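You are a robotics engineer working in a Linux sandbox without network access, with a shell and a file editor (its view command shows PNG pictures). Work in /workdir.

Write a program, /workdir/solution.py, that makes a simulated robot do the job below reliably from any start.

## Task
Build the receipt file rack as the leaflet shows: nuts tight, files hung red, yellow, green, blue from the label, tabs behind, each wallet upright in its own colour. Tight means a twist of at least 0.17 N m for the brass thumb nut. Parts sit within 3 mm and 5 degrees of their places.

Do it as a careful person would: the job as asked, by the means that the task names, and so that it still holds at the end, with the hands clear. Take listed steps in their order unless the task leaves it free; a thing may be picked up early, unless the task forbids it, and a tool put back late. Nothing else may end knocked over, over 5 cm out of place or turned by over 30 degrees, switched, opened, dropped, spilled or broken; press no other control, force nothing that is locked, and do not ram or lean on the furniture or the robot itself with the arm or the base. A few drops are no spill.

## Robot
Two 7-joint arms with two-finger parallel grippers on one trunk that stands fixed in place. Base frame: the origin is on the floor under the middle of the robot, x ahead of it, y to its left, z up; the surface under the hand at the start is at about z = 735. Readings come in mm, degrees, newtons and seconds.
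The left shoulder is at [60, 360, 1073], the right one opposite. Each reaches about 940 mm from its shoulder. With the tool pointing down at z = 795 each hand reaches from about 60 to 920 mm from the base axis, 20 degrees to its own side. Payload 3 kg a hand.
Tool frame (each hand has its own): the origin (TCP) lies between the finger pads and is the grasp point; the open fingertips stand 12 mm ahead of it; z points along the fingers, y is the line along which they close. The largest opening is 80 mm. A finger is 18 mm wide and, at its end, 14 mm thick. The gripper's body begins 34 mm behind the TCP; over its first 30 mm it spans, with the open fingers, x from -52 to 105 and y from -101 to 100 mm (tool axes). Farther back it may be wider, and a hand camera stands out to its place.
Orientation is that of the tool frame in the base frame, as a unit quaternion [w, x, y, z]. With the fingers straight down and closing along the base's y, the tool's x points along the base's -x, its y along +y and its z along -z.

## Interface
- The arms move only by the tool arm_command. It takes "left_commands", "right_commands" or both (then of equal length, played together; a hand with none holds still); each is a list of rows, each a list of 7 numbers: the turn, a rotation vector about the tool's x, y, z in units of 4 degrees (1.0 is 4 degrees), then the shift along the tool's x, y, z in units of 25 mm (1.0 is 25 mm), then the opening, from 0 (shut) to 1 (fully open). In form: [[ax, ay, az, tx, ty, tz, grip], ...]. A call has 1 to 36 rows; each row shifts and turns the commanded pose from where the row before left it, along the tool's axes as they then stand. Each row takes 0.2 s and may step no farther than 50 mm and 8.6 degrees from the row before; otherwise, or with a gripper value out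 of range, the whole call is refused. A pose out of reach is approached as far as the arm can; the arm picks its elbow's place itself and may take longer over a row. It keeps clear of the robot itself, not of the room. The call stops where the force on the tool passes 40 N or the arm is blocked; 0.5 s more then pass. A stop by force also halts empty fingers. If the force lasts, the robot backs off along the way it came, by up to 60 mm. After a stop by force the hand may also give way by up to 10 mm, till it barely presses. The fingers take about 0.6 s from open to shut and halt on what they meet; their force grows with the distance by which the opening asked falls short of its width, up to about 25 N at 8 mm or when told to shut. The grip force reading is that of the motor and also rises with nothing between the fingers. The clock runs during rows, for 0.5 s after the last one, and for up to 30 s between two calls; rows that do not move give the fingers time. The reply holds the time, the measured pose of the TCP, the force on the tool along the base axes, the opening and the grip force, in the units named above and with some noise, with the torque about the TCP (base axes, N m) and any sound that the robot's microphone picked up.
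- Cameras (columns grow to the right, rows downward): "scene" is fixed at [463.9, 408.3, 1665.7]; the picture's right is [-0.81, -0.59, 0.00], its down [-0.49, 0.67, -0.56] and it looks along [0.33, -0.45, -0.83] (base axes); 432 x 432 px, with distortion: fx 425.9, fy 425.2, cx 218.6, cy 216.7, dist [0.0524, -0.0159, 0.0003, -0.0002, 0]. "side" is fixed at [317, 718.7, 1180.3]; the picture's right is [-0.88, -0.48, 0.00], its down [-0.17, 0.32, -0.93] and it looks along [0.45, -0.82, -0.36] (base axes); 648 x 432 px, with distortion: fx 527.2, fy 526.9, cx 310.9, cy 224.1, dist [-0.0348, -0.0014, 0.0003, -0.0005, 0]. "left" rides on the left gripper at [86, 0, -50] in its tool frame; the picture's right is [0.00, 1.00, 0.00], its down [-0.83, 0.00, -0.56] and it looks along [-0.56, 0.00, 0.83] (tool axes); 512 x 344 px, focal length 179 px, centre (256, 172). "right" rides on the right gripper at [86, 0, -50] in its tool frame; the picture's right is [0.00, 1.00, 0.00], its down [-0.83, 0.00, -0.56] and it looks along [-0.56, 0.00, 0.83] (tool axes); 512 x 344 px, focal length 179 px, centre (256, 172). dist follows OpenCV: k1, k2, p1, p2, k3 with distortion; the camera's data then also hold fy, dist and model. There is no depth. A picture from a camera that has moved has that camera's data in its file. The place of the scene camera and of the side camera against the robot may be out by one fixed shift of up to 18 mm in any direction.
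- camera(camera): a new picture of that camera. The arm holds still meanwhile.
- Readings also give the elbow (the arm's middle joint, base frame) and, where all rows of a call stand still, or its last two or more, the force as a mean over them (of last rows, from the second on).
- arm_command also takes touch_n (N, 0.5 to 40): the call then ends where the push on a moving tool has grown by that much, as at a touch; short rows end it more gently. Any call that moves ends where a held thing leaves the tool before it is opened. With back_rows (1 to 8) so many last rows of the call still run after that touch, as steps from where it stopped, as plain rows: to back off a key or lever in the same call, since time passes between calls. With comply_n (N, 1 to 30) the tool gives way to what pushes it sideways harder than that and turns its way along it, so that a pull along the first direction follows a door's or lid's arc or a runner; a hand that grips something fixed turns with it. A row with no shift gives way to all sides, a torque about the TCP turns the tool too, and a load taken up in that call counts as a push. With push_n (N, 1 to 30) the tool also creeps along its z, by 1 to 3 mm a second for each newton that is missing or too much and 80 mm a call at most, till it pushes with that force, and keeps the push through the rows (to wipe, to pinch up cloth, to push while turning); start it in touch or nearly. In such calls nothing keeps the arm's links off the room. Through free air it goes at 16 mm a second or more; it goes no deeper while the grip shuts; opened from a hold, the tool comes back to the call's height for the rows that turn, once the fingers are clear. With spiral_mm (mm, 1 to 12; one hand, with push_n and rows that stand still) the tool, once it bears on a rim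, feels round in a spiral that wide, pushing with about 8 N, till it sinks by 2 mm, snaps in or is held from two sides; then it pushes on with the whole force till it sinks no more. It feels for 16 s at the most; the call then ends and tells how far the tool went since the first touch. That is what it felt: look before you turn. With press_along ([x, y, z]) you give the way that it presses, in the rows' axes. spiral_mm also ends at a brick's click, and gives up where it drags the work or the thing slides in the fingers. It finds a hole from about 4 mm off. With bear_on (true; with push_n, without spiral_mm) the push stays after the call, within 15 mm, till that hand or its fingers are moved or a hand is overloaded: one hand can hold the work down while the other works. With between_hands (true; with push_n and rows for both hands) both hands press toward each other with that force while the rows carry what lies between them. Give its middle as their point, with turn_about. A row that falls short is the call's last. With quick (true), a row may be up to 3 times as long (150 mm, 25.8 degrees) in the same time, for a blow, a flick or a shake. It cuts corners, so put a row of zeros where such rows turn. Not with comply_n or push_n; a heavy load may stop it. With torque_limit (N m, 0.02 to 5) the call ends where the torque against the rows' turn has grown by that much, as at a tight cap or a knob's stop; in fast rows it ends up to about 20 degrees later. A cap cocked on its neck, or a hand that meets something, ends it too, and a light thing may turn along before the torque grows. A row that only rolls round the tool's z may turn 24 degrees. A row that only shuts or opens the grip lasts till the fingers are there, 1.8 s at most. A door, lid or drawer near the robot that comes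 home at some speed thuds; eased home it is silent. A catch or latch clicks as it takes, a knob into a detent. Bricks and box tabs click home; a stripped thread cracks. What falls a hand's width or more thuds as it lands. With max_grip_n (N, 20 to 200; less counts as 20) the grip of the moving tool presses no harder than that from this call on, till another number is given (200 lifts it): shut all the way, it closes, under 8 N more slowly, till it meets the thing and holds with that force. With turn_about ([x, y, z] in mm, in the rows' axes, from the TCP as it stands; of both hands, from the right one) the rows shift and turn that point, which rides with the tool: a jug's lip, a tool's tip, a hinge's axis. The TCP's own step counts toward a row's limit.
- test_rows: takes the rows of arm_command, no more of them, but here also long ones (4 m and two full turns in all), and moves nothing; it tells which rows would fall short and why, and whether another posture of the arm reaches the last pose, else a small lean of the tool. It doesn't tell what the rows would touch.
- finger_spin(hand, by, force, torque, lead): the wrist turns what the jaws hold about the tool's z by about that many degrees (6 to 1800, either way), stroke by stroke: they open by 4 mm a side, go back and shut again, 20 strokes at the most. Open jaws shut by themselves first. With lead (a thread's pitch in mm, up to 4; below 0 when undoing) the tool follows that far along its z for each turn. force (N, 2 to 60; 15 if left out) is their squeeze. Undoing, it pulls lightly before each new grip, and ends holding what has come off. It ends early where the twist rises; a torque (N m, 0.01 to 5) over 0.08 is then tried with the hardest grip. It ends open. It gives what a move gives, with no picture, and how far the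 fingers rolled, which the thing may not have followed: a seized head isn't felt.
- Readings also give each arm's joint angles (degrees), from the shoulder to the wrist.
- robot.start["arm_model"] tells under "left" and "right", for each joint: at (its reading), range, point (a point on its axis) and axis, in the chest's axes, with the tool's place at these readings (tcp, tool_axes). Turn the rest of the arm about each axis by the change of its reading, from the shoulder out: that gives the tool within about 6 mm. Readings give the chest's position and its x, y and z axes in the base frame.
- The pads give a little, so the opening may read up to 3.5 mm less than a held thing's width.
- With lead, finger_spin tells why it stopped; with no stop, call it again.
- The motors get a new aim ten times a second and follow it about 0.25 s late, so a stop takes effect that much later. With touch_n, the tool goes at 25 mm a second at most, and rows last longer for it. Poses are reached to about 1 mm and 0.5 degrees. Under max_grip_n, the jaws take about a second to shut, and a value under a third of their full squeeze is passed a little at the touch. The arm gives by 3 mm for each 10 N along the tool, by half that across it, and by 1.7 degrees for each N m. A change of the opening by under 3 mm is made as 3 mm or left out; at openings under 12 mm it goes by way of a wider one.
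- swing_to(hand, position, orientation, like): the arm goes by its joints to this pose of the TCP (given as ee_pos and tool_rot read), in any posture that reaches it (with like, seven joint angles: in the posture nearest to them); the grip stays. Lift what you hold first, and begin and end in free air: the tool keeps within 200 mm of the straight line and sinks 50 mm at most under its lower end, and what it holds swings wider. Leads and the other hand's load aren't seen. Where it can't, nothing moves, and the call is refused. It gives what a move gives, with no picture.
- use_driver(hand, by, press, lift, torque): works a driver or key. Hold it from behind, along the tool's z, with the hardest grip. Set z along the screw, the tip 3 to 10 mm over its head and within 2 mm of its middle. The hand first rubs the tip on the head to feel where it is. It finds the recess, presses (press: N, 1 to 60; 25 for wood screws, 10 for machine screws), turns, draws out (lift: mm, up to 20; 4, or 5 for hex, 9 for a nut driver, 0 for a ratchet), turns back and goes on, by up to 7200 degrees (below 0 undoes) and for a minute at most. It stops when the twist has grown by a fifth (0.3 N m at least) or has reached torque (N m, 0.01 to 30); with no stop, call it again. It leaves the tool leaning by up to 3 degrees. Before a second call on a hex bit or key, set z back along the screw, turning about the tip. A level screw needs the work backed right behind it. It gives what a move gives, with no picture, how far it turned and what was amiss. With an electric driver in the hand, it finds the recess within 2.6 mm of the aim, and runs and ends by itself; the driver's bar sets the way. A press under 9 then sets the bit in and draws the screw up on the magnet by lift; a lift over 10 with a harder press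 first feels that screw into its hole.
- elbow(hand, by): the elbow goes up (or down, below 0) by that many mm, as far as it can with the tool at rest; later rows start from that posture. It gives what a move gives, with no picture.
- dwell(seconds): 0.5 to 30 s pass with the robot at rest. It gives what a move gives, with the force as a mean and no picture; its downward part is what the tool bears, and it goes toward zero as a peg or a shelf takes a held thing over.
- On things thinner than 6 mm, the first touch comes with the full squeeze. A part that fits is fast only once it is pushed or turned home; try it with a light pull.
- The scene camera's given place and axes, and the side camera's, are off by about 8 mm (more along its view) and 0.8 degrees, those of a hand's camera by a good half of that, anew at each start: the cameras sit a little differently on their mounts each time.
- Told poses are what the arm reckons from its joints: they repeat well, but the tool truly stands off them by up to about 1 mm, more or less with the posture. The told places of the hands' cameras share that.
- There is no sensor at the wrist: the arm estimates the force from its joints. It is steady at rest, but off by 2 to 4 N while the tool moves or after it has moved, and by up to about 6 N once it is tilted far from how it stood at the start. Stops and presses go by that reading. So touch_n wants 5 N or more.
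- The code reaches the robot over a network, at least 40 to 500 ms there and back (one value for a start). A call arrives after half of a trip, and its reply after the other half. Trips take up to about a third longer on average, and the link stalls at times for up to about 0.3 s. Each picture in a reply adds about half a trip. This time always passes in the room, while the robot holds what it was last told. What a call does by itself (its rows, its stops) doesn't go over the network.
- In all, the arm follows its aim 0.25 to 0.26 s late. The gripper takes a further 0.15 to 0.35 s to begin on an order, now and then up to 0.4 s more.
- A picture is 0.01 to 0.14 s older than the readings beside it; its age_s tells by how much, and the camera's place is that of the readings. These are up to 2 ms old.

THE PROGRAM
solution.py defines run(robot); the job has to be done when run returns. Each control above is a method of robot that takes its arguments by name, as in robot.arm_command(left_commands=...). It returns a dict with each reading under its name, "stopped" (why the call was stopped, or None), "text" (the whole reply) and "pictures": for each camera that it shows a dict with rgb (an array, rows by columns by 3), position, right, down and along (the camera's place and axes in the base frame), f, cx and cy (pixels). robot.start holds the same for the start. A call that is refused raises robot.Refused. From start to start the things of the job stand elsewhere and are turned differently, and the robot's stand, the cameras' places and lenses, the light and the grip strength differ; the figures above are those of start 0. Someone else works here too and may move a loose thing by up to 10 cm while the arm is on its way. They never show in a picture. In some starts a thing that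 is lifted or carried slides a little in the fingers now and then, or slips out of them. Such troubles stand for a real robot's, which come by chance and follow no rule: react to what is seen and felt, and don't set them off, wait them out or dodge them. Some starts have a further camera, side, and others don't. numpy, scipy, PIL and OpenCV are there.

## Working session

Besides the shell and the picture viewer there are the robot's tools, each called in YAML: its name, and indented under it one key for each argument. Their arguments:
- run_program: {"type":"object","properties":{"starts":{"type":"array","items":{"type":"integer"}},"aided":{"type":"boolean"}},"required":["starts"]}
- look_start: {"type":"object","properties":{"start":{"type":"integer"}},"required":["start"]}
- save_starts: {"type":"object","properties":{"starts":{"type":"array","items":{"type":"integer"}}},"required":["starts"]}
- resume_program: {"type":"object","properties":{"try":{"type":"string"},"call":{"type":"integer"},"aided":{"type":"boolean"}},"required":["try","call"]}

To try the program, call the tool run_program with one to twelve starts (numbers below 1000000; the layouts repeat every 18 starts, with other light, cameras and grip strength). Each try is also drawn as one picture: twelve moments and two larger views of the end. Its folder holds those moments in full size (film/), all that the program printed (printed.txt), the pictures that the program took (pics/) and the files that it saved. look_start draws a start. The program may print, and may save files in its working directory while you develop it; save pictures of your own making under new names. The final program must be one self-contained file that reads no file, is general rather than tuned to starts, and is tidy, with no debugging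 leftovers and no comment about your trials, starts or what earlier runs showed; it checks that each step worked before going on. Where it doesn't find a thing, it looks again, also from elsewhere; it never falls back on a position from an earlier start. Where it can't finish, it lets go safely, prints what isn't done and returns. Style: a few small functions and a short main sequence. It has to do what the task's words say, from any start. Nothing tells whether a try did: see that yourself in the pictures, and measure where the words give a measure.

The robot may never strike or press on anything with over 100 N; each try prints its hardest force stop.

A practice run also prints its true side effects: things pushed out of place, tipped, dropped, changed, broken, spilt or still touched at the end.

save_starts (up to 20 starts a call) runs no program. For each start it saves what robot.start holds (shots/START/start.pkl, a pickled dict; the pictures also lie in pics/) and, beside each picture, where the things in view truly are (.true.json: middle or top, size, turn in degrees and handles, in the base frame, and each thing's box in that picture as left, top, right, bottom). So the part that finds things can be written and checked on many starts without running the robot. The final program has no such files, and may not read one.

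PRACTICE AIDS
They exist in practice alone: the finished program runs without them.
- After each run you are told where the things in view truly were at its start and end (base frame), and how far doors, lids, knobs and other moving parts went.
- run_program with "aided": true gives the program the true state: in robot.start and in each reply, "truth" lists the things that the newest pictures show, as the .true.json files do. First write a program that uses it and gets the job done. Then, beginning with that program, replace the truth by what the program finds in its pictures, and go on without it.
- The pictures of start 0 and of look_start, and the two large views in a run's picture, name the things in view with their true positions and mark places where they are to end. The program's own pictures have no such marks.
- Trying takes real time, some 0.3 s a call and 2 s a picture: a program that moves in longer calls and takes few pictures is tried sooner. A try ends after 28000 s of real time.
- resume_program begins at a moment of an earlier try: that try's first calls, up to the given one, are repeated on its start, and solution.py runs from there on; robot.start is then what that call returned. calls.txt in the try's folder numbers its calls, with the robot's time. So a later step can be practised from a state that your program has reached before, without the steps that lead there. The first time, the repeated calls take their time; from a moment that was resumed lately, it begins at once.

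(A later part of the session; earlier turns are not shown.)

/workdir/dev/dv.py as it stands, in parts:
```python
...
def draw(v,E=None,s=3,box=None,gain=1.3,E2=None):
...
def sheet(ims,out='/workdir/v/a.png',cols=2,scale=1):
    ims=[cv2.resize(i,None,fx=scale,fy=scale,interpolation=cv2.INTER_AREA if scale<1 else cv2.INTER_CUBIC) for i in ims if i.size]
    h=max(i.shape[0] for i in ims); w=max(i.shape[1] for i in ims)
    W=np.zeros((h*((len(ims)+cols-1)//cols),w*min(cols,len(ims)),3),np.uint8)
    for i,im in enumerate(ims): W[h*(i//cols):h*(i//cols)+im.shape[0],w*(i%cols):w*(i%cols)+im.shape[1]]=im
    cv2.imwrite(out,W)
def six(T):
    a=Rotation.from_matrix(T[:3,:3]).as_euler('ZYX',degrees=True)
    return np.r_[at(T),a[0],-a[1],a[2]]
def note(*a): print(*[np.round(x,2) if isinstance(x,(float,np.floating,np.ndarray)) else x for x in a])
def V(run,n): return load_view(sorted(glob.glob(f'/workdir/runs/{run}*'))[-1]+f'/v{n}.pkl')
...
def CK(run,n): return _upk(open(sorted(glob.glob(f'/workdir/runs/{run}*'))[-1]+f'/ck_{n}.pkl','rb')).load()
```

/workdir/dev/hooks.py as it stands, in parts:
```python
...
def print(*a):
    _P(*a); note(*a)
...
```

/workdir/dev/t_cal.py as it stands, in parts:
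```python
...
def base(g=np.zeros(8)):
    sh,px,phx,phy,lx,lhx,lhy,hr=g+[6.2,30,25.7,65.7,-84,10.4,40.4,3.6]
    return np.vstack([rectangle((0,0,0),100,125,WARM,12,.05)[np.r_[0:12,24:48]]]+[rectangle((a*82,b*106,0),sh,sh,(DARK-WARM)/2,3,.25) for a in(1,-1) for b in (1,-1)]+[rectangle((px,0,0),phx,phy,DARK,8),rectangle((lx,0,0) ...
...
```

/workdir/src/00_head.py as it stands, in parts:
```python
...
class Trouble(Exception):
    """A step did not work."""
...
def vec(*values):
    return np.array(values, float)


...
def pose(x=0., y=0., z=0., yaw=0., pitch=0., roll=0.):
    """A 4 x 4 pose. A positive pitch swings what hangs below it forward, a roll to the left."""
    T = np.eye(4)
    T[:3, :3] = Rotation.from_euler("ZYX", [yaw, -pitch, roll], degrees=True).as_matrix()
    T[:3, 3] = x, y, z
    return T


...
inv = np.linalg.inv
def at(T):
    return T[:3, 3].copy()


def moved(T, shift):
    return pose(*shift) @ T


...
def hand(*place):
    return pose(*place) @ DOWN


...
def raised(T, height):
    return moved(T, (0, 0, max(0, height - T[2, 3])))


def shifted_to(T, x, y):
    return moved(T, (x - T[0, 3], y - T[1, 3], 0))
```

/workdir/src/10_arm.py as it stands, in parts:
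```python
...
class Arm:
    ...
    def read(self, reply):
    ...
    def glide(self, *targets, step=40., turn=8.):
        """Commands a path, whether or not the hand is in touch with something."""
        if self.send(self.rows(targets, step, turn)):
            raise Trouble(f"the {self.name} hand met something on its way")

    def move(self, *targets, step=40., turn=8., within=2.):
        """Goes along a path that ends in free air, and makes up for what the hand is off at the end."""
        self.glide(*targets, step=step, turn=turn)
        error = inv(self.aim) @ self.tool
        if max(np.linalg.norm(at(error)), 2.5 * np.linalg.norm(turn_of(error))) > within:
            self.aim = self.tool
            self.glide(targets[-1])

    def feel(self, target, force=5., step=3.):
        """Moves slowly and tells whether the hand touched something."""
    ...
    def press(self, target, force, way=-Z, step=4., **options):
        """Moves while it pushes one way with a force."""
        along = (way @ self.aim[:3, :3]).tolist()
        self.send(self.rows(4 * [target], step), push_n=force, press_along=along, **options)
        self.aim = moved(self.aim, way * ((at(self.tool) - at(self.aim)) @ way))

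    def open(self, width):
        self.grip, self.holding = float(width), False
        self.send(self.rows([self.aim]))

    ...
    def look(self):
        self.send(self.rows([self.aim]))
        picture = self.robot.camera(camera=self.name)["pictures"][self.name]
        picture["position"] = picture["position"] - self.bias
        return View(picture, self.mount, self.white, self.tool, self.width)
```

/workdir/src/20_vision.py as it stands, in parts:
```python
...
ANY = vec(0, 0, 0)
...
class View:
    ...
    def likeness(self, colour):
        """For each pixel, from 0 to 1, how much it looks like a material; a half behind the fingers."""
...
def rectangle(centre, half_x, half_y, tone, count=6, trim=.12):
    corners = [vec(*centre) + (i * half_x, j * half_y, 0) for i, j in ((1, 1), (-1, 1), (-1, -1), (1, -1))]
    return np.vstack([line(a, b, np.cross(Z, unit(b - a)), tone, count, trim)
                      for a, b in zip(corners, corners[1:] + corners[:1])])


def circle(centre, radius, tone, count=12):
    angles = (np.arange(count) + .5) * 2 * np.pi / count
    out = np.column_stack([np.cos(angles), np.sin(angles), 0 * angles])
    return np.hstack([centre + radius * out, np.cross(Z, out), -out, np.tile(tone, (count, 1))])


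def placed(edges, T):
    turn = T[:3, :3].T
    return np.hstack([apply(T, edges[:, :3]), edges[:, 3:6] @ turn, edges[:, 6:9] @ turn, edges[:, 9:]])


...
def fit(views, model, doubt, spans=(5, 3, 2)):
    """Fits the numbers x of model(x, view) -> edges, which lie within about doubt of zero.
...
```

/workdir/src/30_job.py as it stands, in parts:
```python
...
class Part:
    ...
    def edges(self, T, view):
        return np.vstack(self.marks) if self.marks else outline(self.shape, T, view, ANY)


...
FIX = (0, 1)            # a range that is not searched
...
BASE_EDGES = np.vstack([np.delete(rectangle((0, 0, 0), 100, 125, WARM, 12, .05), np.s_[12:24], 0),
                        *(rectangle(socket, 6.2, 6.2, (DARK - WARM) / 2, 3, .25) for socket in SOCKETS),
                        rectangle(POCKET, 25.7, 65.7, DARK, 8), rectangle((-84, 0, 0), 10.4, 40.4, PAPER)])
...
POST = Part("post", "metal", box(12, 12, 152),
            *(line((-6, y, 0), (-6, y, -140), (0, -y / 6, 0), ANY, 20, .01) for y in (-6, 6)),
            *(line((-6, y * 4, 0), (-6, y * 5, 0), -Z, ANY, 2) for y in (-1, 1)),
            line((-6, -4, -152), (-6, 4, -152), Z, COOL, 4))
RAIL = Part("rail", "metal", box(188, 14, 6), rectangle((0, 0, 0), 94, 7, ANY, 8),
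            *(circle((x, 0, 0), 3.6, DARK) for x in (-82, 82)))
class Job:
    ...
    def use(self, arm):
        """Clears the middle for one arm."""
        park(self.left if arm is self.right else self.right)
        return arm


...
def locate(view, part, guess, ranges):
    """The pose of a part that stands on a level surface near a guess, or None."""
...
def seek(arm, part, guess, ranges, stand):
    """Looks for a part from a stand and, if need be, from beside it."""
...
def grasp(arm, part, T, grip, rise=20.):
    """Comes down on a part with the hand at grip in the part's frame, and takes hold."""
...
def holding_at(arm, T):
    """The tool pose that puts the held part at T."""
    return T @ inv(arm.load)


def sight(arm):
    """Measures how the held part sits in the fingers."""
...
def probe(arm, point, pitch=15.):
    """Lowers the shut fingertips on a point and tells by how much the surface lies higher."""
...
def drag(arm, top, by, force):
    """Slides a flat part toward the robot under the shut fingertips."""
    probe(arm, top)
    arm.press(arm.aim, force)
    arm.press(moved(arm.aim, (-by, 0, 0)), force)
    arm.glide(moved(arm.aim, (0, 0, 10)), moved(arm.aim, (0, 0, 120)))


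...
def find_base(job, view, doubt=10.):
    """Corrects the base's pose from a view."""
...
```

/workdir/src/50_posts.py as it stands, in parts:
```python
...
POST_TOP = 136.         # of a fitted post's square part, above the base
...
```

```bash
cd /workdir; cat src/40_weight.py src/50_posts.py src/90_main.py; cat dev/hooks.py dev/cfg.py dev/env.py dev/dv.py dev/build.sh dev/log.sh dev/pics.py
```

```text
# ---------------------------------------------------------------- weight

WEIGHT_GRIP = hand(-8, 0, -2, 0, 22)
HAND = np.array([(x, y, -37) for x in (-26, 26) for y in (-101, 101)] + [(-52, 0, -34), (105, 0, -45)])


def take_weight(job, arm):
    """Picks the weight up, after sliding it out from before the wallets where they hinder the hand."""
    clear = job.kit[0, 3] - 89
    T, wide = job.kit @ pose(-150, -330, 8), [(130, 6), (220, 6), FIX, (90, 9), FIX]
    arm.grip = 80.
    T = seek(arm, WEIGHT, T, wide, hand(560, T[1, 3], 1000))
    for _ in range(4):
        T = T if abs(yaw_of(T) + 15) < 90 else T @ pose(yaw=180)
        excess = apply(T @ WEIGHT_GRIP, HAND)[:, 0].max() - clear
        if excess > 3:
            arm.move(hand(*at(T) + (-20, 0, 130), 0, 15), within=9)
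        else:
            arm.move(moved(T @ WEIGHT_GRIP, (0, 0, 160)), moved(T @ WEIGHT_GRIP, (0, 0, 90)), within=9)
        seen = seek(arm, WEIGHT, T, [(110, 5), (110, 5), FIX, (90, 9), FIX], arm.aim)
        if np.linalg.norm(at(seen) - at(T)) > 12 or abs(yaw_of(inv(T) @ seen)) > 8:
            arm.move(raised(arm.aim, 930), within=9)
        elif excess > 3:
            drag(arm, at(seen), excess + 4, 18)
            seen, arm.grip = moved(seen, (-excess, 0, 0)), 80.
        else:
            return grasp(arm, WEIGHT, seen, WEIGHT_GRIP)
        T = seen
    raise Trouble("the weight cannot be got at")


def lower_weight(job, arm):
    """Dips one corner of the held weight into the pocket, nests it there, and levels the rest."""
    def corner(x, y, z, pitch, tip):
        return holding_at(arm, job.base @ pose(*POCKET + (x - 25.7, y - 65.7, z), 0, pitch)
                          @ pose(0, 0, 0, 90, tip) @ pose(65, -25, 30))

    arm.move(corner(3, 4, 20, 8, 3), corner(3, 4, 7, 8, 3), step=25)
    sight(arm)
    arm.move(corner(3, 4, 5, 8, 3), within=1.5)
    if arm.feel(corner(3, 4, -4, 8, 3)):
        return
    arm.glide(corner(3, -1, -4, 8, 3), corner(3, -.5, -4, 8, 0), corner(-.7, -.5, -4, 8, 0), step=2, turn=1)
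    pitch = reachable(arm, (2, 3, 4, 5, 6, 7, 8), lambda pitch: corner(0, 0, -11, pitch, 0))
    arm.feel(corner(-.3, 0, -10.5, pitch, 0), 8, 1)
    arm.open(64)


def set_weight(job):
    arm = job.use(job.right)
    arm.move(job.base @ hand(-70, 0, 130, 0, 10), within=9)
    find_base(job, arm.look())
    arm.move(hand(560, job.base[1, 3] - 100, 1000), within=9)
    take_weight(job, arm)
    seat = job.base @ pose(*POCKET + (0, 0, 14), 90)
    lane = job.kit @ pose(-205, -40, 70)
    arm.glide(raised(arm.aim, lane[2, 3] - 15), step=15)
    arm.glide(shifted_to(arm.aim, lane[0, 3], arm.aim[1, 3]), shifted_to(arm.aim, *at(lane)[:2]),
              shifted_to(holding_at(arm, moved(seat, (0, 0, 40))), lane[0, 3], lane[1, 3] + 60), step=25)
    for _ in range(3):
        lower_weight(job, arm)
        if arm.holding:
            continue
        arm.move(moved(arm.aim, (0, 0, 40)), within=9)
        arm.move(moved(seat @ hand(0, 0, 50, -90, 20), (-15, 0, 0)), within=9)
        high = probe(arm, at(seat) - (5, 0, 0), 20)
        note("weight high", high)  #dev
        arm.glide(moved(arm.aim, (0, 0, 40)))
        if abs(high) < 2.5:
            return job.fitted.append((WEIGHT, inv(job.base) @ seat))
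        arm.grip = 80.
        lodged = moved(seat, (-3, 0, 8)) @ pose(roll=-12)
        arm.move(moved(lodged @ WEIGHT_GRIP, (0, 0, 40)))
        grasp(arm, WEIGHT, lodged, WEIGHT_GRIP)
        arm.glide(moved(arm.aim, (0, 0, 25)), step=5)
    raise Trouble("the weight does not go into its pocket")


# ---------------------------------------------------------------- posts

POST_GRIP = hand(0, 0, -11, 0, 28)
POST_TOP = 136.         # of a fitted post's square part, above the base


def take_post(arm, T):
    """Takes the post that stands about at T with its lowest part hidden, and lifts it clear."""
    arm.grip = 40.
    arm.move(raised(arm.aim, 950), raised(moved(T @ POST_GRIP, (-35, 0, 0)), 950), within=9)
    arm.move(moved(T @ POST_GRIP, (-35, 0, 10)), within=9)
    view = arm.look()
    edges = POST.edges(T, view)[:-4]
    x, share = fit([view], lambda x, _: placed(edges, T @ pose(x[0], x[1], 0, 0, x[2], x[3])),
                   (1.5, 4, .4, .4), (6, 4, 3, 2))
    note("post", view.call, x, share)  #dev
    if share < .5:
        raise Trouble("no post stands where one was expected")
    T = T @ pose(x[0], x[1])
    arm.move(T @ POST_GRIP, within=1.2)
    arm.shut(POST.thickness)
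    arm.part, arm.load = POST, inv(POST_GRIP)
    arm.glide(moved(arm.aim, (0, 0, 18)), step=5)
    arm.glide(raised(arm.aim, 930))


def plant_post(job, arm, socket):
    def above(height):
        return holding_at(arm, job.base @ pose(*socket + (0, 0, 152 + height)))

    arm.move(above(24), above(8), within=9)
    for _ in range(3):
        find_base(job, sight(arm), 2)
        arm.move(above(3), within=1)
        if arm.feel(above(-14), 5, 2):
            arm.press(arm.aim, 10, spiral_mm=3)
        arm.press(arm.aim, 15)
        rest = arm.tool[2, 3] - above(-16)[2, 3]
        note("post rest", rest)  #dev
        if abs(rest) < 2.5:
            arm.open(34)
            arm.glide(moved(arm.aim, (-10, 0, 55)))
            return
        arm.move(above(8))
    raise Trouble("a post does not go into its socket")


def set_post(job, index, socket):
    """The far left socket is out of the right arm's reach, so its post goes by way of the near one."""
    arm = job.use(job.right)
    take_post(arm, job.kit @ pose(55 * index - 80, -182, POST_TOP - 6))
    plant_post(job, arm, NEAR_LEFT if socket is FAR_LEFT else socket)
    if socket is FAR_LEFT:
        arm = job.use(job.left)
        take_post(arm, job.base @ pose(*NEAR_LEFT + (0, 0, POST_TOP)))
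        plant_post(job, arm, socket)
    job.fitted.append((POST, pose(*socket + (0, 0, POST_TOP))))


# ---------------------------------------------------------------- the job

def steps():
    return [("cal l", lambda job: calibrate(job, job.left)),
            ("cal r", lambda job: calibrate(job, job.right)),
            ("draw", draw_base),
            ("weight", set_weight),
            *((f"post {i + 1}", lambda job, i=i, socket=socket: set_post(job, i, socket))
              for i, socket in enumerate((FAR_LEFT, NEAR_LEFT, NEAR_RIGHT, FAR_RIGHT)))]


def attempt(job, name, step):
    step(job)

# ---- dev hooks
import traceback, time as _time
RESUME=None; FIRST=None; LAST=None; VERBOSE=False; STOPLEN=60
def experiment(job): pass
CALLS=[0]; _LOG=open('log.txt','w'); _P=print; _ELB=open('elbow.txt','w')
def note(*a):
    _P(f'[{CALLS[0]}]',*[np.round(x,2) if isinstance(x,(float,np.floating,np.ndarray)) else x for x in a],file=_LOG,flush=True)
def print(*a):
    _P(*a); note(*a)
class Counted:
    def __init__(s,r): s._r=r; s.start=r.start; s.Refused=r.Refused; s.last=r.start; s.truth={}
    def __getattr__(s,n):
        f=getattr(s._r,n)
        def g(**k):
            CALLS[0]+=1
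            s.last=f(**k); return s.last
        return g
_send=Arm.send
def _logged(self,rows,**o):
    aim=self.aim
    try: return _send(self,rows,**o)
    finally:
        r=self.robot.last
        print_=_P; print_(CALLS[0],self.name[0],six(self.tool@DOWN).round(0),'elbow',np.round(r[self.name+'_elbow']),'j',np.round(r[self.name+'_joint angles']),file=_ELB,flush=True)
        if VERBOSE or o or r['stopped']:
            note(' ',self.name[0],len(rows),' '.join(f'{k}={v}' for k,v in o.items() if k!='press_along'),'at',at(self.tool),'err',at(self.tool)-at(aim),turn_of(self.tool@inv(aim)).round(1),'f',self.force,'w',self.width,(r['stopped'] or '').replace('the force on the tool changed by as much as was asked','TOUCH').replace('stopped in ','')[:STOPLEN])
        extra=[l for l in r['text'].split('\n') if l.strip() and not l.startswith(('time_s','left_','right_','chest','left joints','right joints','stops so far')) and l[:40] not in (r['stopped'] or '')]
        if extra: note('   TEXT',' | '.join(extra)[:400])
Arm.send=_logged
_look=Arm.look
def _kept(self,*a,**k):
    v=_look(self,*a,**k); v.call=CALLS[0]
    d=dict(v.__dict__); d['rgb']=d['rgb'].astype(np.float16)
    pickle.dump(dict(view=d,truth=self.robot.last.get('truth')),open(f'v{CALLS[0]}.pkl','wb'))
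    return v
Arm.look=_kept
def save(job,name):
    job.right.send(job.right.rows([job.right.aim]))
    st=dict(calls=CALLS[0],job={k:v for k,v in job.__dict__.items() if k not in('robot','left','right')},
            arms={h:{k:v for k,v in getattr(job,h).__dict__.items() if k!='robot'} for h in('left','right')})
    _pk(open(f'ck_{name}.pkl','wb')).dump(st); note('== checkpoint',name,'call',CALLS[0],'t',job.robot.last['time_s'])
def run(robot):
    robot=Counted(robot)
    if RESUME:
        st=_upk(open('/workdir/runs/'+RESUME+'.pkl','rb')).load(); CALLS[0]=st['calls']
        job=Job.__new__(Job); job.__dict__.update(st['job']); job.robot=robot
        for h in('left','right'):
            a=Arm.__new__(Arm); a.__dict__.update(st['arms'][h]); a.robot=robot; setattr(job,h,a)
    else: job=Job(robot)
    try:
        S=steps(); names=[n for n,_ in S]
        if FIRST!='-':
            for i in range(names.index(FIRST) if FIRST else 0,names.index(LAST)+1 if LAST else len(S)):
                attempt(job,*S[i]); save(job,str(i))
        experiment(job)
    except Exception as e:
        note(traceback.format_exc()[-900:]); print('FAILED',repr(e))
    save(job,'end')
RESUME='014_start3/ck_3'; FIRST='post 1'
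def experiment(job):
    global VERBOSE
    A=job.right
    S=job.base@pose(0,-106,142)
    A.grip=30.
    A.move(raised(A.aim,960),S@hand(0,0,22)); A.look()
    A.move(S@hand(-60,0,40,0,25)); A.look()
    A.move(S@hand(-60,60,60,0,15)); A.look()
    R=job.kit@pose(-190,0,-8,90)
    A.move(R@hand(0,0,210)); A.move(R@hand(0,0,110)); A.look()
    A.move(R@hand(0,0,40)); A.look()
    grasp(A,RAIL,R,hand(0,0,3))
    A.look()
    A.glide(raised(A.aim,960))
    A.move(holding_at(A,moved(S,(0,0,40))),holding_at(A,moved(S,(0,0,18))))
    A.look()
import glob as _g
for _f in sorted(_g.glob('/workdir/src/*.py'))+['/workdir/dev/dv.py']:
    exec(compile(open(_f).read(),_f,'exec'))
# dev helpers (appended after the src files)
import pickle, os, sys, glob
np.set_printoptions(precision=2,suppress=True,linewidth=200)
def load_view(f,mount=np.zeros(6)):
    d=pickle.load(open(f,'rb'))
    if 'view' in d:
        v=View.__new__(View); v.__dict__.update(d['view']); v.rgb=v.rgb.astype(np.float32); v.blocks=[]; return v
    T=np.eye(4); T[:3,:3]=d['R']; T[:3,3]=d['p']
    return View(d['pic'],mount,np.ones(3),T,80.)
def draw(v,E=None,s=3,box=None,gain=1.3,E2=None):
    im=cv2.resize(np.clip(v.rgb[...,::-1]*gain,0,255).astype(np.uint8),None,fx=s,fy=s,interpolation=cv2.INTER_CUBIC)
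    for F,col in ((E,(0,255,255)),(E2,(255,0,255))):
        if F is None: continue
        u=v.project(F[:,:3]); ok=v.shows(F[:,:3])
        for p,o in zip(u,ok):
            if np.abs(p).max()<2000: cv2.circle(im,tuple(int(round(c*16)) for c in (p+.5)*s-.5),16,col if o else (0,0,255),-1,cv2.LINE_AA,4)
    if box is not None:
        u=v.project(E[:,:3])
        lo=(np.clip(u.min(0)-box,0,None).astype(int)*s).astype(int); hi=((u.max(0)+box).astype(int)*s).astype(int)
        im=im[lo[1]:hi[1],lo[0]:hi[0]]
    return np.ascontiguousarray(im[::-1,::-1])
def sheet(ims,out='/workdir/v/a.png',cols=2,scale=1):
    ims=[cv2.resize(i,None,fx=scale,fy=scale,interpolation=cv2.INTER_AREA if scale<1 else cv2.INTER_CUBIC) for i in ims if i.size]
    h=max(i.shape[0] for i in ims); w=max(i.shape[1] for i in ims)
    W=np.zeros((h*((len(ims)+cols-1)//cols),w*min(cols,len(ims)),3),np.uint8)
    for i,im in enumerate(ims): W[h*(i//cols):h*(i//cols)+im.shape[0],w*(i%cols):w*(i%cols)+im.shape[1]]=im
    cv2.imwrite(out,W)
def six(T):
    a=Rotation.from_matrix(T[:3,:3]).as_euler('ZYX',degrees=True)
    return np.r_[at(T),a[0],-a[1],a[2]]
def note(*a): print(*[np.round(x,2) if isinstance(x,(float,np.floating,np.ndarray)) else x for x in a])
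def V(run,n): return load_view(sorted(glob.glob(f'/workdir/runs/{run}*'))[-1]+f'/v{n}.pkl')
class _pk(pickle.Pickler):
    def persistent_id(s,o): return o.name if isinstance(o,Part) else None
class _upk(pickle.Unpickler):
    def persistent_load(s,n):
        L=[p for g in list(globals().values()) for p in (g.values() if isinstance(g,dict) else g if isinstance(g,list) else [g]) if isinstance(p,Part)]
        return [p for p in L if p.name==n][0]
def CK(run,n): return _upk(open(sorted(glob.glob(f'/workdir/runs/{run}*'))[-1]+f'/ck_{n}.pkl','rb')).load()
#!/bin/bash
cd /workdir
if [ "$1" = final ]; then cat src/*.py | grep -v '#dev$' | python3 -c "import sys; print(sys.stdin.read().rstrip())" > solution.py
else cat src/*.py dev/dv.py dev/hooks.py dev/cfg.py > solution.py; fi
python3 -m py_compile solution.py && wc -l solution.py
#!/bin/bash
cd /workdir; d=$(ls -d runs/* | tail -1); echo $d $(date +%H:%M); cut -c1-${2:-220} $d/log.txt | tail -${1:-60}
import sys
exec(open('/workdir/dev/env.py').read())
run=sorted(glob.glob('/workdir/runs/'+sys.argv[1]+'*'))[-1]
ims=[]
for n in sys.argv[2:]:
    im=draw(load_view(f'{run}/v{n}.pkl'),s=1,gain=1.4); cv2.putText(im,n,(4,16),0,.5,(0,255,255)); ims.append(im)
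sheet(ims,cols=2 if len(ims) in(2,4) else 3,scale=1 if len(ims)>4 else 1.3 if len(ims)>1 else 2)
```

```bash
cd /workdir; python3 dev/pics.py 016 196 199 202 206 209 218; ls runs/016_start3; ls start0/pics
```

```text
calls.txt
ck_4.pkl
ck_5.pkl
ck_6.pkl
ck_7.pkl
ck_end.pkl
elbow.txt
film
film.png
log.txt
pics
printed.txt
solution.py
v105.pkl
v117.pkl
v125.pkl
v138.pkl
v146.pkl
v158.pkl
v166.pkl
v177.pkl
v185.pkl
v196.pkl
v199.pkl
v202.pkl
v206.pkl
v209.pkl
v214.pkl
v218.pkl
v97.pkl
000_left.json
000_left.png
000_right.json
000_right.png
000_scene.json
000_scene.png
000_side.json
000_side.png
```

View /workdir/start0/pics/000_side.png

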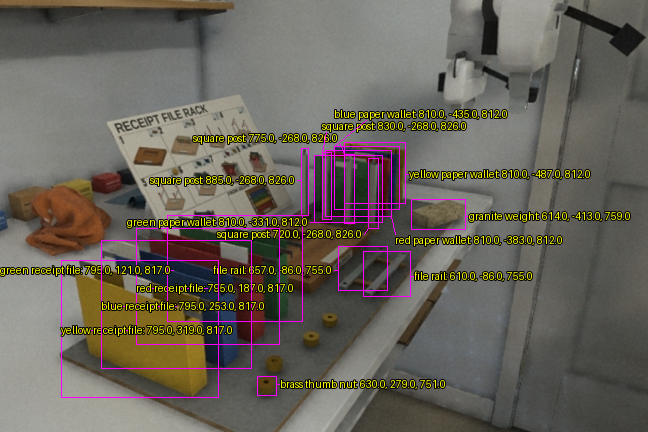

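View /workdir/v/a.png

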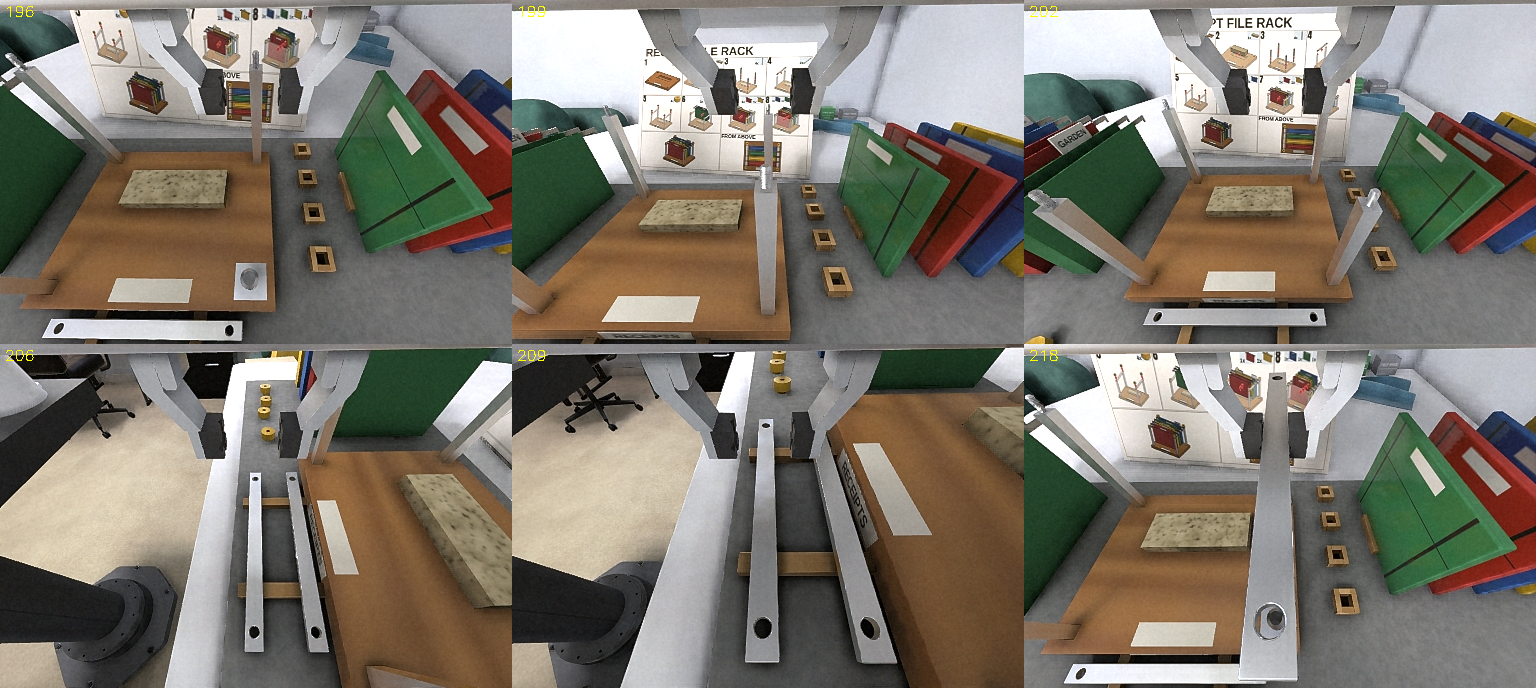

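```bash
cd /workdir; cat > /tmp/t.py <<'E'
exec(open('/workdir/dev/env.py').read())
st=CK('016','7'); base=st['job']['base']; kit=st['job']['kit']; print(six(base),six(kit))
ims=[]
TOP=np.vstack([rectangle((0,0,0),6,6,ANY,5)])
for n in (196,199,202):
    v=V('016',n)
    x,sh=fit([v],lambda x,_:placed(BASE_EDGES,base@pose(*x)),(2,2,.05,1),(4,3,2,2)); print(n,'base',x,sh)
    for s in (NEAR_RIGHT,FAR_RIGHT):
        T=base@pose(*s+(0,0,136))
        E=TOP if (n==196 and s is NEAR_RIGHT) else POST.edges(T,v)[:-4]
        x,sh=fit([v],lambda x,_:placed(E,T@pose(*x)),(2,2,.05,1),(4,3,2,2)); print('  post',s,x,sh)
        F=placed(np.vstack([TOP,circle(vec(0,0,13),3,ANY),circle(vec(0,0,0),3,ANY)]),T@pose(*x))
        ims.append(draw(v,F,8,12,1.2))
sheet(ims,cols=6)
for n in (206,209):
    v=V('016',n)
    for dx in (-190,-143):
        T=kit@pose(dx,0,-8,90)
        x,sh=fit([v],lambda x,_:placed(RAIL.edges(T,v),T@pose(*x)),(3,3,.05,3),(5,3,2,2)); print(n,dx,x,sh)
        print('  loc',locate(v,RAIL,T,[(30,3),(15,3),FIX,(9,3),FIX]) is not None)
    cv2.imwrite(f'/workdir/v/l{n}.png',(v.likeness('metal')*255)[::-1,::-1])
for n in (214,218):
    v=V('016',n); T=v.tool@inv(hand(0,0,3))
    x,sh=fit([v],lambda x,_:placed(RAIL.edges(T,v),T@pose(*x)),(2,1,3,.3,3,1),(10,6,3,2)); print(n,x,sh)
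    im=draw(v,placed(RAIL.edges(T,v),T@pose(*x)),3,20)
    cv2.imwrite(f'/workdir/v/r{n}.png',im)
E
python3 /tmp/t.py
```

```text
[772.35  12.2  765.91   0.02  -0.     0.  ] [800.68  13.51 766.     0.1   -0.     0.  ]
196 base [-0.07 -0.09  0.   -0.07] 0.6
  post [ -82. -106.    0.] [-0.11  0.1   0.    0.05] 1.0
  post [  82. -106.    0.] [ 0.02 -0.41  0.   -0.01] 0.9545454545454546
199 base [ 0.29 -0.01 -0.   -0.13] 0.5467625899280576
  post [ -82. -106.    0.] [-0.09  0.24  0.   -0.01] 0.9545454545454546
  post [  82. -106.    0.] [-0.09 -0.19 -0.    0.01] 0.7045454545454546
202 base [-0.11  0.27 -0.01  0.  ] 0.5285714285714286
  post [ -82. -106.    0.] [-0.62  0.96 -0.    0.07] 0.9318181818181818
  post [  82. -106.    0.] [ 0.12 -0.02  0.    0.03] 0.5882352941176471
206 -190 [-0.15 -0.07  0.01 -0.02] 1.0
locate rail 206 [610.77  13.01 758.    90.07] 1.0 1.0
  loc True
206 -143 [-0.23  0.05  0.01 -0.23] 0.9464285714285714
locate rail 206 [657.64  13.01 758.    89.86] 1.0 0.95
  loc True
209 -190 [-0.33 -0.13  0.02  0.04] 0.9285714285714286
locate rail 209 [610.8   12.83 758.    90.13] 0.97 0.93
  loc True
209 -143 [-0.47 -0.19  0.   -0.1 ] 0.71875
locate rail 209 [657.88  12.78 758.    89.97] 0.78 0.72
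  loc True
214 [-1.29 -0.15  0.65  0.28 -0.12 -0.13] 0.8653846153846154
218 [-0.94 -0.05  0.44  0.03 -0.04 -0.32] 0.7692307692307693[ WARN:0@0.989] global loadsave.cpp:1063 imwrite_ Unsupported depth image for selected encoder is fallbacked to CV_8U.
```

View /workdir/v/a.png

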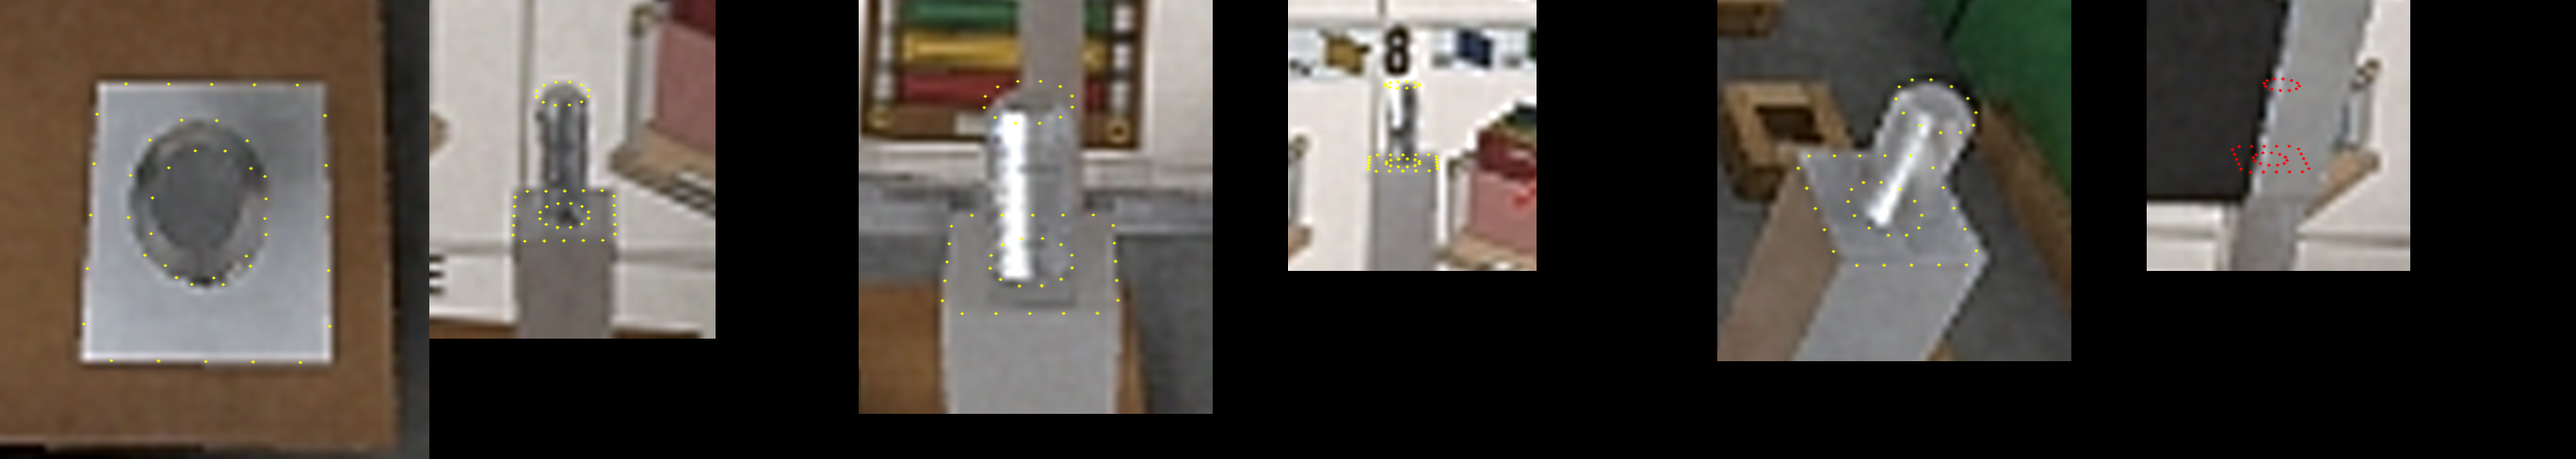

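```bash
cd /workdir; cat > src/55_rails.py <<'E'
# ---------------------------------------------------------------- rails

RAIL_GRIP = hand(0, 0, 3)
RAIL_TOP = POST_TOP + 6


def take_rail(job, arm, back):
    """Takes the rail that lies so far back on the rests, after sliding it away from the base if need be."""
    T, clear = job.kit @ pose(back - 190, 0, -8, -90 * arm.side), job.base[0, 3] - 132
    arm.grip = 30.
    arm.move(raised(arm.aim, 980), raised(T @ RAIL_GRIP, 980), within=9)
    for _ in range(3):
        T = seek(arm, RAIL, T, [(30, 3), (21, 3), FIX, (12, 3), FIX], T @ hand(0, 0, 110))
        if T[0, 3] < clear + 6:
            grasp(arm, RAIL, T, RAIL_GRIP)
            return arm.glide(moved(arm.aim, (-10, 0, 30)), moved(arm.aim, (-20, 0, 205)), step=30)
        arm.move(hand(*at(T) + (-50, 0, 210), -90 * arm.side), hand(*at(T) + (-40, 0, 210), 0, 25),
                 hand(*at(T) + (-40, 0, 60), 0, 25), within=9)
        drag(arm, at(T), T[0, 3] - clear, 6)
        T, arm.grip = shifted_to(T, clear, T[1, 3]), 30.
        arm.move(raised(arm.aim, 980), raised(T @ RAIL_GRIP, 980), within=9)
    raise Trouble("a rail cannot be got at")


def lay_rail(job, arm):
    seat = pose(0, 106 * arm.side, RAIL_TOP)

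    def above(height):
        return holding_at(arm, job.base @ moved(seat, (0, 0, height)))

    arm.move(above(50), above(19), within=9)
    for _ in range(3):
        find_base(job, sight(arm), 2)
        arm.move(above(16), within=1)
        if arm.feel(above(1), 5, 2):
            arm.press(arm.aim, 10, spiral_mm=2)
        arm.press(arm.aim, 10)
        rest = arm.tool[2, 3] - above(0)[2, 3]
        note("rail rest", rest)  #dev
        if abs(rest) < 2:
            arm.open(30)
            arm.glide(moved(arm.aim, (0, 0, 40)))
            return job.fitted.append((RAIL, seat))
        arm.move(above(19))
    raise Trouble("a rail does not go over its studs")


def set_rail(job, arm, back):
    take_rail(job, job.use(arm), back)
    lay_rail(job, arm)


E
python3 - <<'E'
import re
p='/workdir/src/90_main.py'
s=open(p).read()
s=s.replace("""NEAR_RIGHT, FAR_RIGHT)))]""","""NEAR_RIGHT, FAR_RIGHT))),
            ("rail r", lambda job: set_rail(job, job.right, 0)),
            ("rail l", lambda job: set_rail(job, job.left, 47))]""")
open(p,'w').write(s)
p='/workdir/src/30_job.py'
s=open(p).read()
s=s.replace("    probe(arm, top)\n","    probe(arm, top, 25)\n")
open(p,'w').write(s)
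E
cat > dev/cfg.py <<'E'
RESUME='016_start3/ck_7'; FIRST='rail r'
def experiment(job):
    A=job.left
    A.look()
    A.move(job.base@hand(-82,106,200)); A.look()
E
dev/build.sh dev
```

```text
917 solution.py
```

resume_program:
  try: "016_start3"
  call: 192
  aided: true

```text
start 3: the program ran to its end; ended at 292 s after 10 calls; force stops 0; side effects: none; picture: runs/017_start3/film.png
truly, at the start (base frame, mm): granite weight middle [672.0, -371.0, 759.0], turned -108.0 degrees; square post middle [720.0, -168.0, 826.0], turned -90.0 degrees; square post middle [775.0, -168.0, 826.0], turned -90.0 degrees; square post middle [830.0, -168.0, 826.0], turned -90.0 degrees; square post middle [885.0, -168.0, 826.0], turned -90.0 degrees; file rail middle [610.0, 14.0, 755.0], turned -90.0 degrees; file rail middle [657.0, 14.0, 755.0], turned -90.0 degrees; red receipt file middle [795.0, 287.0, 817.0], turned 0.0 degrees; red paper wallet middle [810.0, -283.0, 812.0], turned 0.0 degrees; yellow receipt file middle [795.0, 419.0, 817.0], turned 0.0 degrees; yellow paper wallet middle [810.0, -387.0, 812.0], turned 0.0 degrees; green receipt file middle [795.0, 221.0, 817.0], turned 0.0 degrees; green paper wallet middle [810.0, -231.0, 812.0], turned 0.0 degrees; blue receipt file middle [795.0, 353.0, 817.0], turned 0.0 degrees; blue paper wallet middle [810.0, -335.0, 812.0], turned 0.0 degrees; brass thumb nut middle [630.0, 379.0, 751.0], turned -90.0 degrees
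truly, at the end (base frame, mm): granite weight middle [802.0, 13.0, 765.0], turned -90.0 degrees; square post middle [854.0, 119.0, 832.0], turned -90.0 degrees; square post middle [690.0, 119.0, 832.0], turned -90.0 degrees; square post middle [690.0, -93.0, 832.0], turned -90.0 degrees; square post middle [854.0, -93.0, 832.0], turned -90.0 degrees; file rail middle [566.0, 14.0, 742.0], turned -91.0 degrees; file rail middle [657.0, 14.0, 755.0], turned -90.0 degrees; red receipt file middle [795.0, 287.0, 817.0], turned 0.0 degrees; red paper wallet middle [810.0, -283.0, 812.0], turned 0.0 degrees; yellow receipt file middle [795.0, 419.0, 817.0], turned 0.0 degrees; yellow paper wallet middle [810.0, -387.0, 812.0], turned 0.0 degrees; green receipt file middle [795.0, 221.0, 817.0], turned 0.0 degrees; green paper wallet middle [810.0, -231.0, 812.0], turned 0.0 degrees; blue receipt file middle [795.0, 353.0, 817.0], turned 0.0 degrees; blue paper wallet middle [810.0, -335.0, 812.0], turned 0.0 degrees; brass thumb nut middle [630.0, 379.0, 751.0], turned -90.0 degrees
FAILED Dropped('the part slipped out of the fingers')
```

```bash
cd /workdir; dev/log.sh 70
```

```text
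runs/017_start3 21:30
[197] locate rail 197 [610.5   13.23 758.    90.12] 1.0 1.0
[199]   r 4 touch_n=6 at [611.05  13.44 761.59] err [0.56 0.2  0.59] [0.2 0.  0. ] f [0.5 1.  0.8] w 29.5 
[201]   r 8  at [593.25  12.64 910.29] err [  2.76  -0.6  -55.71] [0.2 0.  0. ] f [-0.2  1.8 -0.2] w 0.0 row 7 (right hand): the held thing left the tool; the comman
[201]    TEXT heard: thud
[201] n.py", line 809, in <lambda>
    ("rail r", lambda job: set_rail(job, job.right, 0)),
                           ~~~~~~~~^^^^^^^^^^^^^^^^^^^
  File "solution.py", line 796, in set_rail
    take_rail(job, job.use(arm), back)
    ~~~~~~~~~^^^^^^^^^^^^^^^^^^^^^^^^^
  File "solution.py", line 763, in take_rail
    return arm.glide(moved(arm.aim, (-10, 0, 30)), moved(arm.aim, (-20, 0, 205)), step=30)
           ~~~~~~~~~^^^^^^^^^^^^^^^^^^^^^^^^^^^^^^^^^^^^^^^^^^^^^^^^^^^^^^^^^^^^^^^^^^^^^^
  File "solution.py", line 154, in glide
    if self.send(self.rows(targets, step, turn)):
       ~~~~~~~~~^^^^^^^^^^^^^^^^^^^^^^^^^^^^^^^^
  File "solution.py", line 875, in _logged
    try: return _send(self,rows,**o)
                ~~~~~^^^^^^^^^^^^^^^
  File "solution.py", line 145, in send
    raise Dropped("the part slipped out of the fingers")
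<run_path>.Dropped: the part slipped out of the fingers

[201] FAILED Dropped('the part slipped out of the fingers')
[202] == checkpoint end call 202 t 292.1
```

```bash
cd /workdir; cat runs/017_start3/calls.txt | tail -12 | cut -c1-250; ls runs/017_start3/film runs/017_start3/pics | head -40; tail -8 runs/017_start3/elbow.txt;  tail -14 runs/016_start3/calls.txt | cut -c1-200
```

```text
191 276.5 s arm_command
192 277.4 s arm_command
193 281.4 s arm_command
194 282.7 s arm_command
195 283.6 s arm_command
196 284.6 s arm_command
197 284.8 s camera
198 286.3 s arm_command
199 287.9 s arm_command
200 289.2 s arm_command
201 291.1 s arm_command
202 292.1 s arm_command
runs/017_start3/film:
00_145s.png
01_152s.png
02_161s.png
03_183s.png
04_194s.png
05_207s.png
06_219s.png
07_232s.png
08_244s.png
09_272s.png
10_288s.png
11_292s.png

runs/017_start3/pics:
234_right.json
234_right.png
194 r [610.  13. 859.  90.  -0.   0.] elbow [ 263. -214. 1283.] j [ 37.  35.  -3. 100.   2.  45. -57.]
195 r [611.  13. 868.  90.   0.   0.] elbow [ 261. -217. 1287.] j [ 36.  34.  -2. 100.   2.  45. -57.]
196 r [611.  13. 868.  90.   0.  -0.] elbow [ 261. -217. 1287.] j [ 36.  34.  -2. 100.   2.  45. -57.]
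198 r [611.  14. 782.  90.   0.  -0.] elbow [ 285. -196. 1243.] j [ 37.  44.  -3.  99.   4.  37. -58.]
199 r [611.  13. 762.  90.   0.  -0.] elbow [ 292. -193. 1231.] j [ 36.  46.  -2.  98.   3.  36. -58.]
200 r [611.  13. 762.  90.   0.  -0.] elbow [ 292. -193. 1232.] j [ 36.  46.  -2.  98.   4.  36. -58.]
201 r [593.  13. 910.  90.   0.  -0.] elbow [ 239. -229. 1313.] j [ 37.  28.  -2. 104.   2.  48. -56.]
202 r [593.  13. 910.  90.   0.  -0.] elbow [ 239. -229. 1313.] j [ 37.  28.  -2. 104.   2.  48. -56.]
206 293.1 s camera
207 294.5 s arm_command
208 295.5 s arm_command
209 295.7 s camera
210 296.8 s arm_command
211 298.4 s arm_command
212 299.7 s arm_command
213 300.7 s arm_command
214 300.9 s camera
215 302.8 s arm_command
216 306.3 s arm_command
217 307.2 s arm_command
218 307.5 s camera
219 308.5 s arm_command
```

View /workdir/runs/017_start3/film.png

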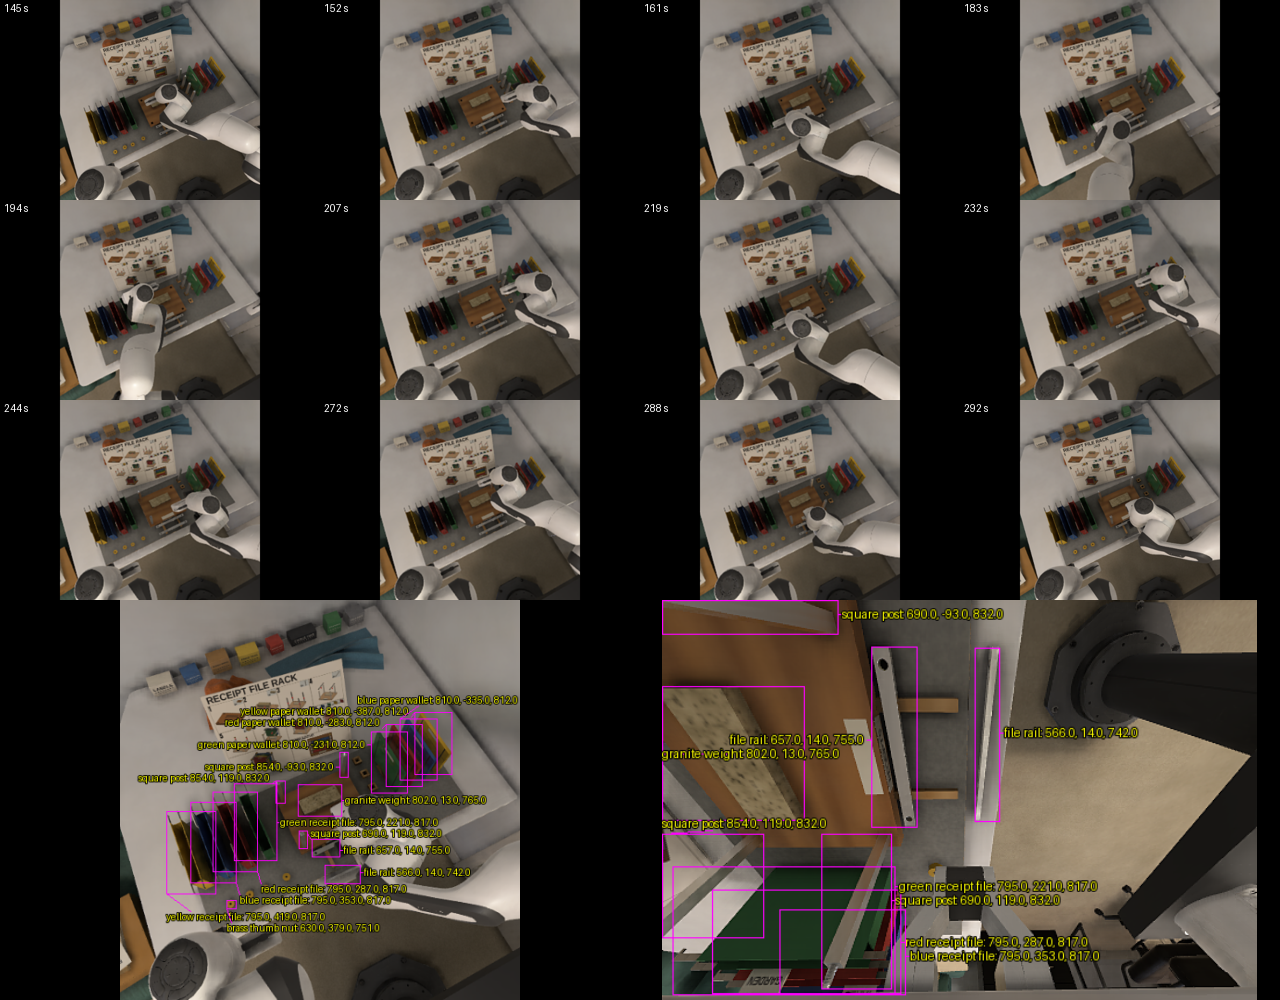

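```bash
cd /workdir; python3 - <<'E'
p='/workdir/src/55_rails.py'
s=open(p).read()
s=s.replace("return arm.glide(moved(arm.aim, (-10, 0, 30)), moved(arm.aim, (-20, 0, 205)), step=30)","arm.glide(moved(arm.aim, (0, 0, 12)), step=6)\n            return arm.glide(moved(arm.aim, (0, 0, 190)), step=30)")
open(p,'w').write(s)
E
cat > dev/cfg.py <<'E'
RESUME='016_start3/ck_7'; FIRST='rail r'; VERBOSE=True
def experiment(job):
    A=job.left
    A.look()
    A.move(job.base@hand(-82,106,200)); A.look()
E
dev/build.sh dev; grep -h sight runs/01[3-6]*/log.txt
```

```text
918 solution.py
[73] sight weight 73 [-1.28 -1.35 -0.02  0.06 -0.81 -0.17] 0.96 0.77
[82] sight weight 82 [ 0.88 -0.69  1.07  0.32 -0.33 -0.07] 0.96 0.82
[105] sight post 105 [-2.91  0.28 -0.39  0.01  0.37  0.04] 0 0.94
[124] sight post 124 [ 0.12  0.2   1.26  0.01 -2.11 -0.12] 0 0.97
[132] sight post 132 [ 0.18 -0.42 -0.15  0.01 -0.8   0.02] 0 0.97
[141] sight post 141 [-0.16  0.19  0.29  0.   -0.32  0.3 ] 0 0.97
[105] sight post 105 [-1.07  0.34 -0.65  0.    0.64  0.  ] 0 0.98
[125] sight post 125 [-0.21 -0.17  0.24  0.    0.17 -0.32] 0 0.95
[146] sight post 146 [-1.18  0.34  0.45  0.    0.56  0.04] 0 0.95
[166] sight post 166 [-1.42  0.29 -0.54  0.01  0.29  0.09] 0 0.98
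[185] sight post 185 [-0.02  0.18 -0.46 -0.    0.25 -0.02] 0 0.98
```

resume_program:
  try: "016_start3"
  call: 192
  aided: true

```text
start 3: the program ran to its end; ended at 293 s after 11 calls; force stops 0; side effects: none; picture: runs/018_start3/film.png
truly, at the start (base frame, mm): granite weight middle [672.0, -371.0, 759.0], turned -108.0 degrees; square post middle [720.0, -168.0, 826.0], turned -90.0 degrees; square post middle [775.0, -168.0, 826.0], turned -90.0 degrees; square post middle [830.0, -168.0, 826.0], turned -90.0 degrees; square post middle [885.0, -168.0, 826.0], turned -90.0 degrees; file rail middle [610.0, 14.0, 755.0], turned -90.0 degrees; file rail middle [657.0, 14.0, 755.0], turned -90.0 degrees; red receipt file middle [795.0, 287.0, 817.0], turned 0.0 degrees; red paper wallet middle [810.0, -283.0, 812.0], turned 0.0 degrees; yellow receipt file middle [795.0, 419.0, 817.0], turned 0.0 degrees; yellow paper wallet middle [810.0, -387.0, 812.0], turned 0.0 degrees; green receipt file middle [795.0, 221.0, 817.0], turned 0.0 degrees; green paper wallet middle [810.0, -231.0, 812.0], turned 0.0 degrees; blue receipt file middle [795.0, 353.0, 817.0], turned 0.0 degrees; blue paper wallet middle [810.0, -335.0, 812.0], turned 0.0 degrees; brass thumb nut middle [630.0, 379.0, 751.0], turned -90.0 degrees
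truly, at the end (base frame, mm): granite weight middle [802.0, 13.0, 765.0], turned -90.0 degrees; square post middle [854.0, 119.0, 832.0], turned -90.0 degrees; square post middle [690.0, 119.0, 832.0], turned -90.0 degrees; square post middle [690.0, -93.0, 832.0], turned -90.0 degrees; square post middle [854.0, -93.0, 832.0], turned -90.0 degrees; file rail middle [609.0, 14.0, 755.0], turned -90.0 degrees; file rail middle [657.0, 14.0, 755.0], turned -90.0 degrees; red receipt file middle [795.0, 287.0, 817.0], turned 0.0 degrees; red paper wallet middle [810.0, -283.0, 812.0], turned 0.0 degrees; yellow receipt file middle [795.0, 419.0, 817.0], turned 0.0 degrees; yellow paper wallet middle [810.0, -387.0, 812.0], turned 0.0 degrees; green receipt file middle [795.0, 221.0, 817.0], turned 0.0 degrees; green paper wallet middle [810.0, -231.0, 812.0], turned 0.0 degrees; blue receipt file middle [795.0, 353.0, 817.0], turned 0.0 degrees; blue paper wallet middle [810.0, -335.0, 812.0], turned 0.0 degrees; brass thumb nut middle [630.0, 379.0, 751.0], turned -90.0 degrees
FAILED Dropped('the part slipped out of the fingers')
```

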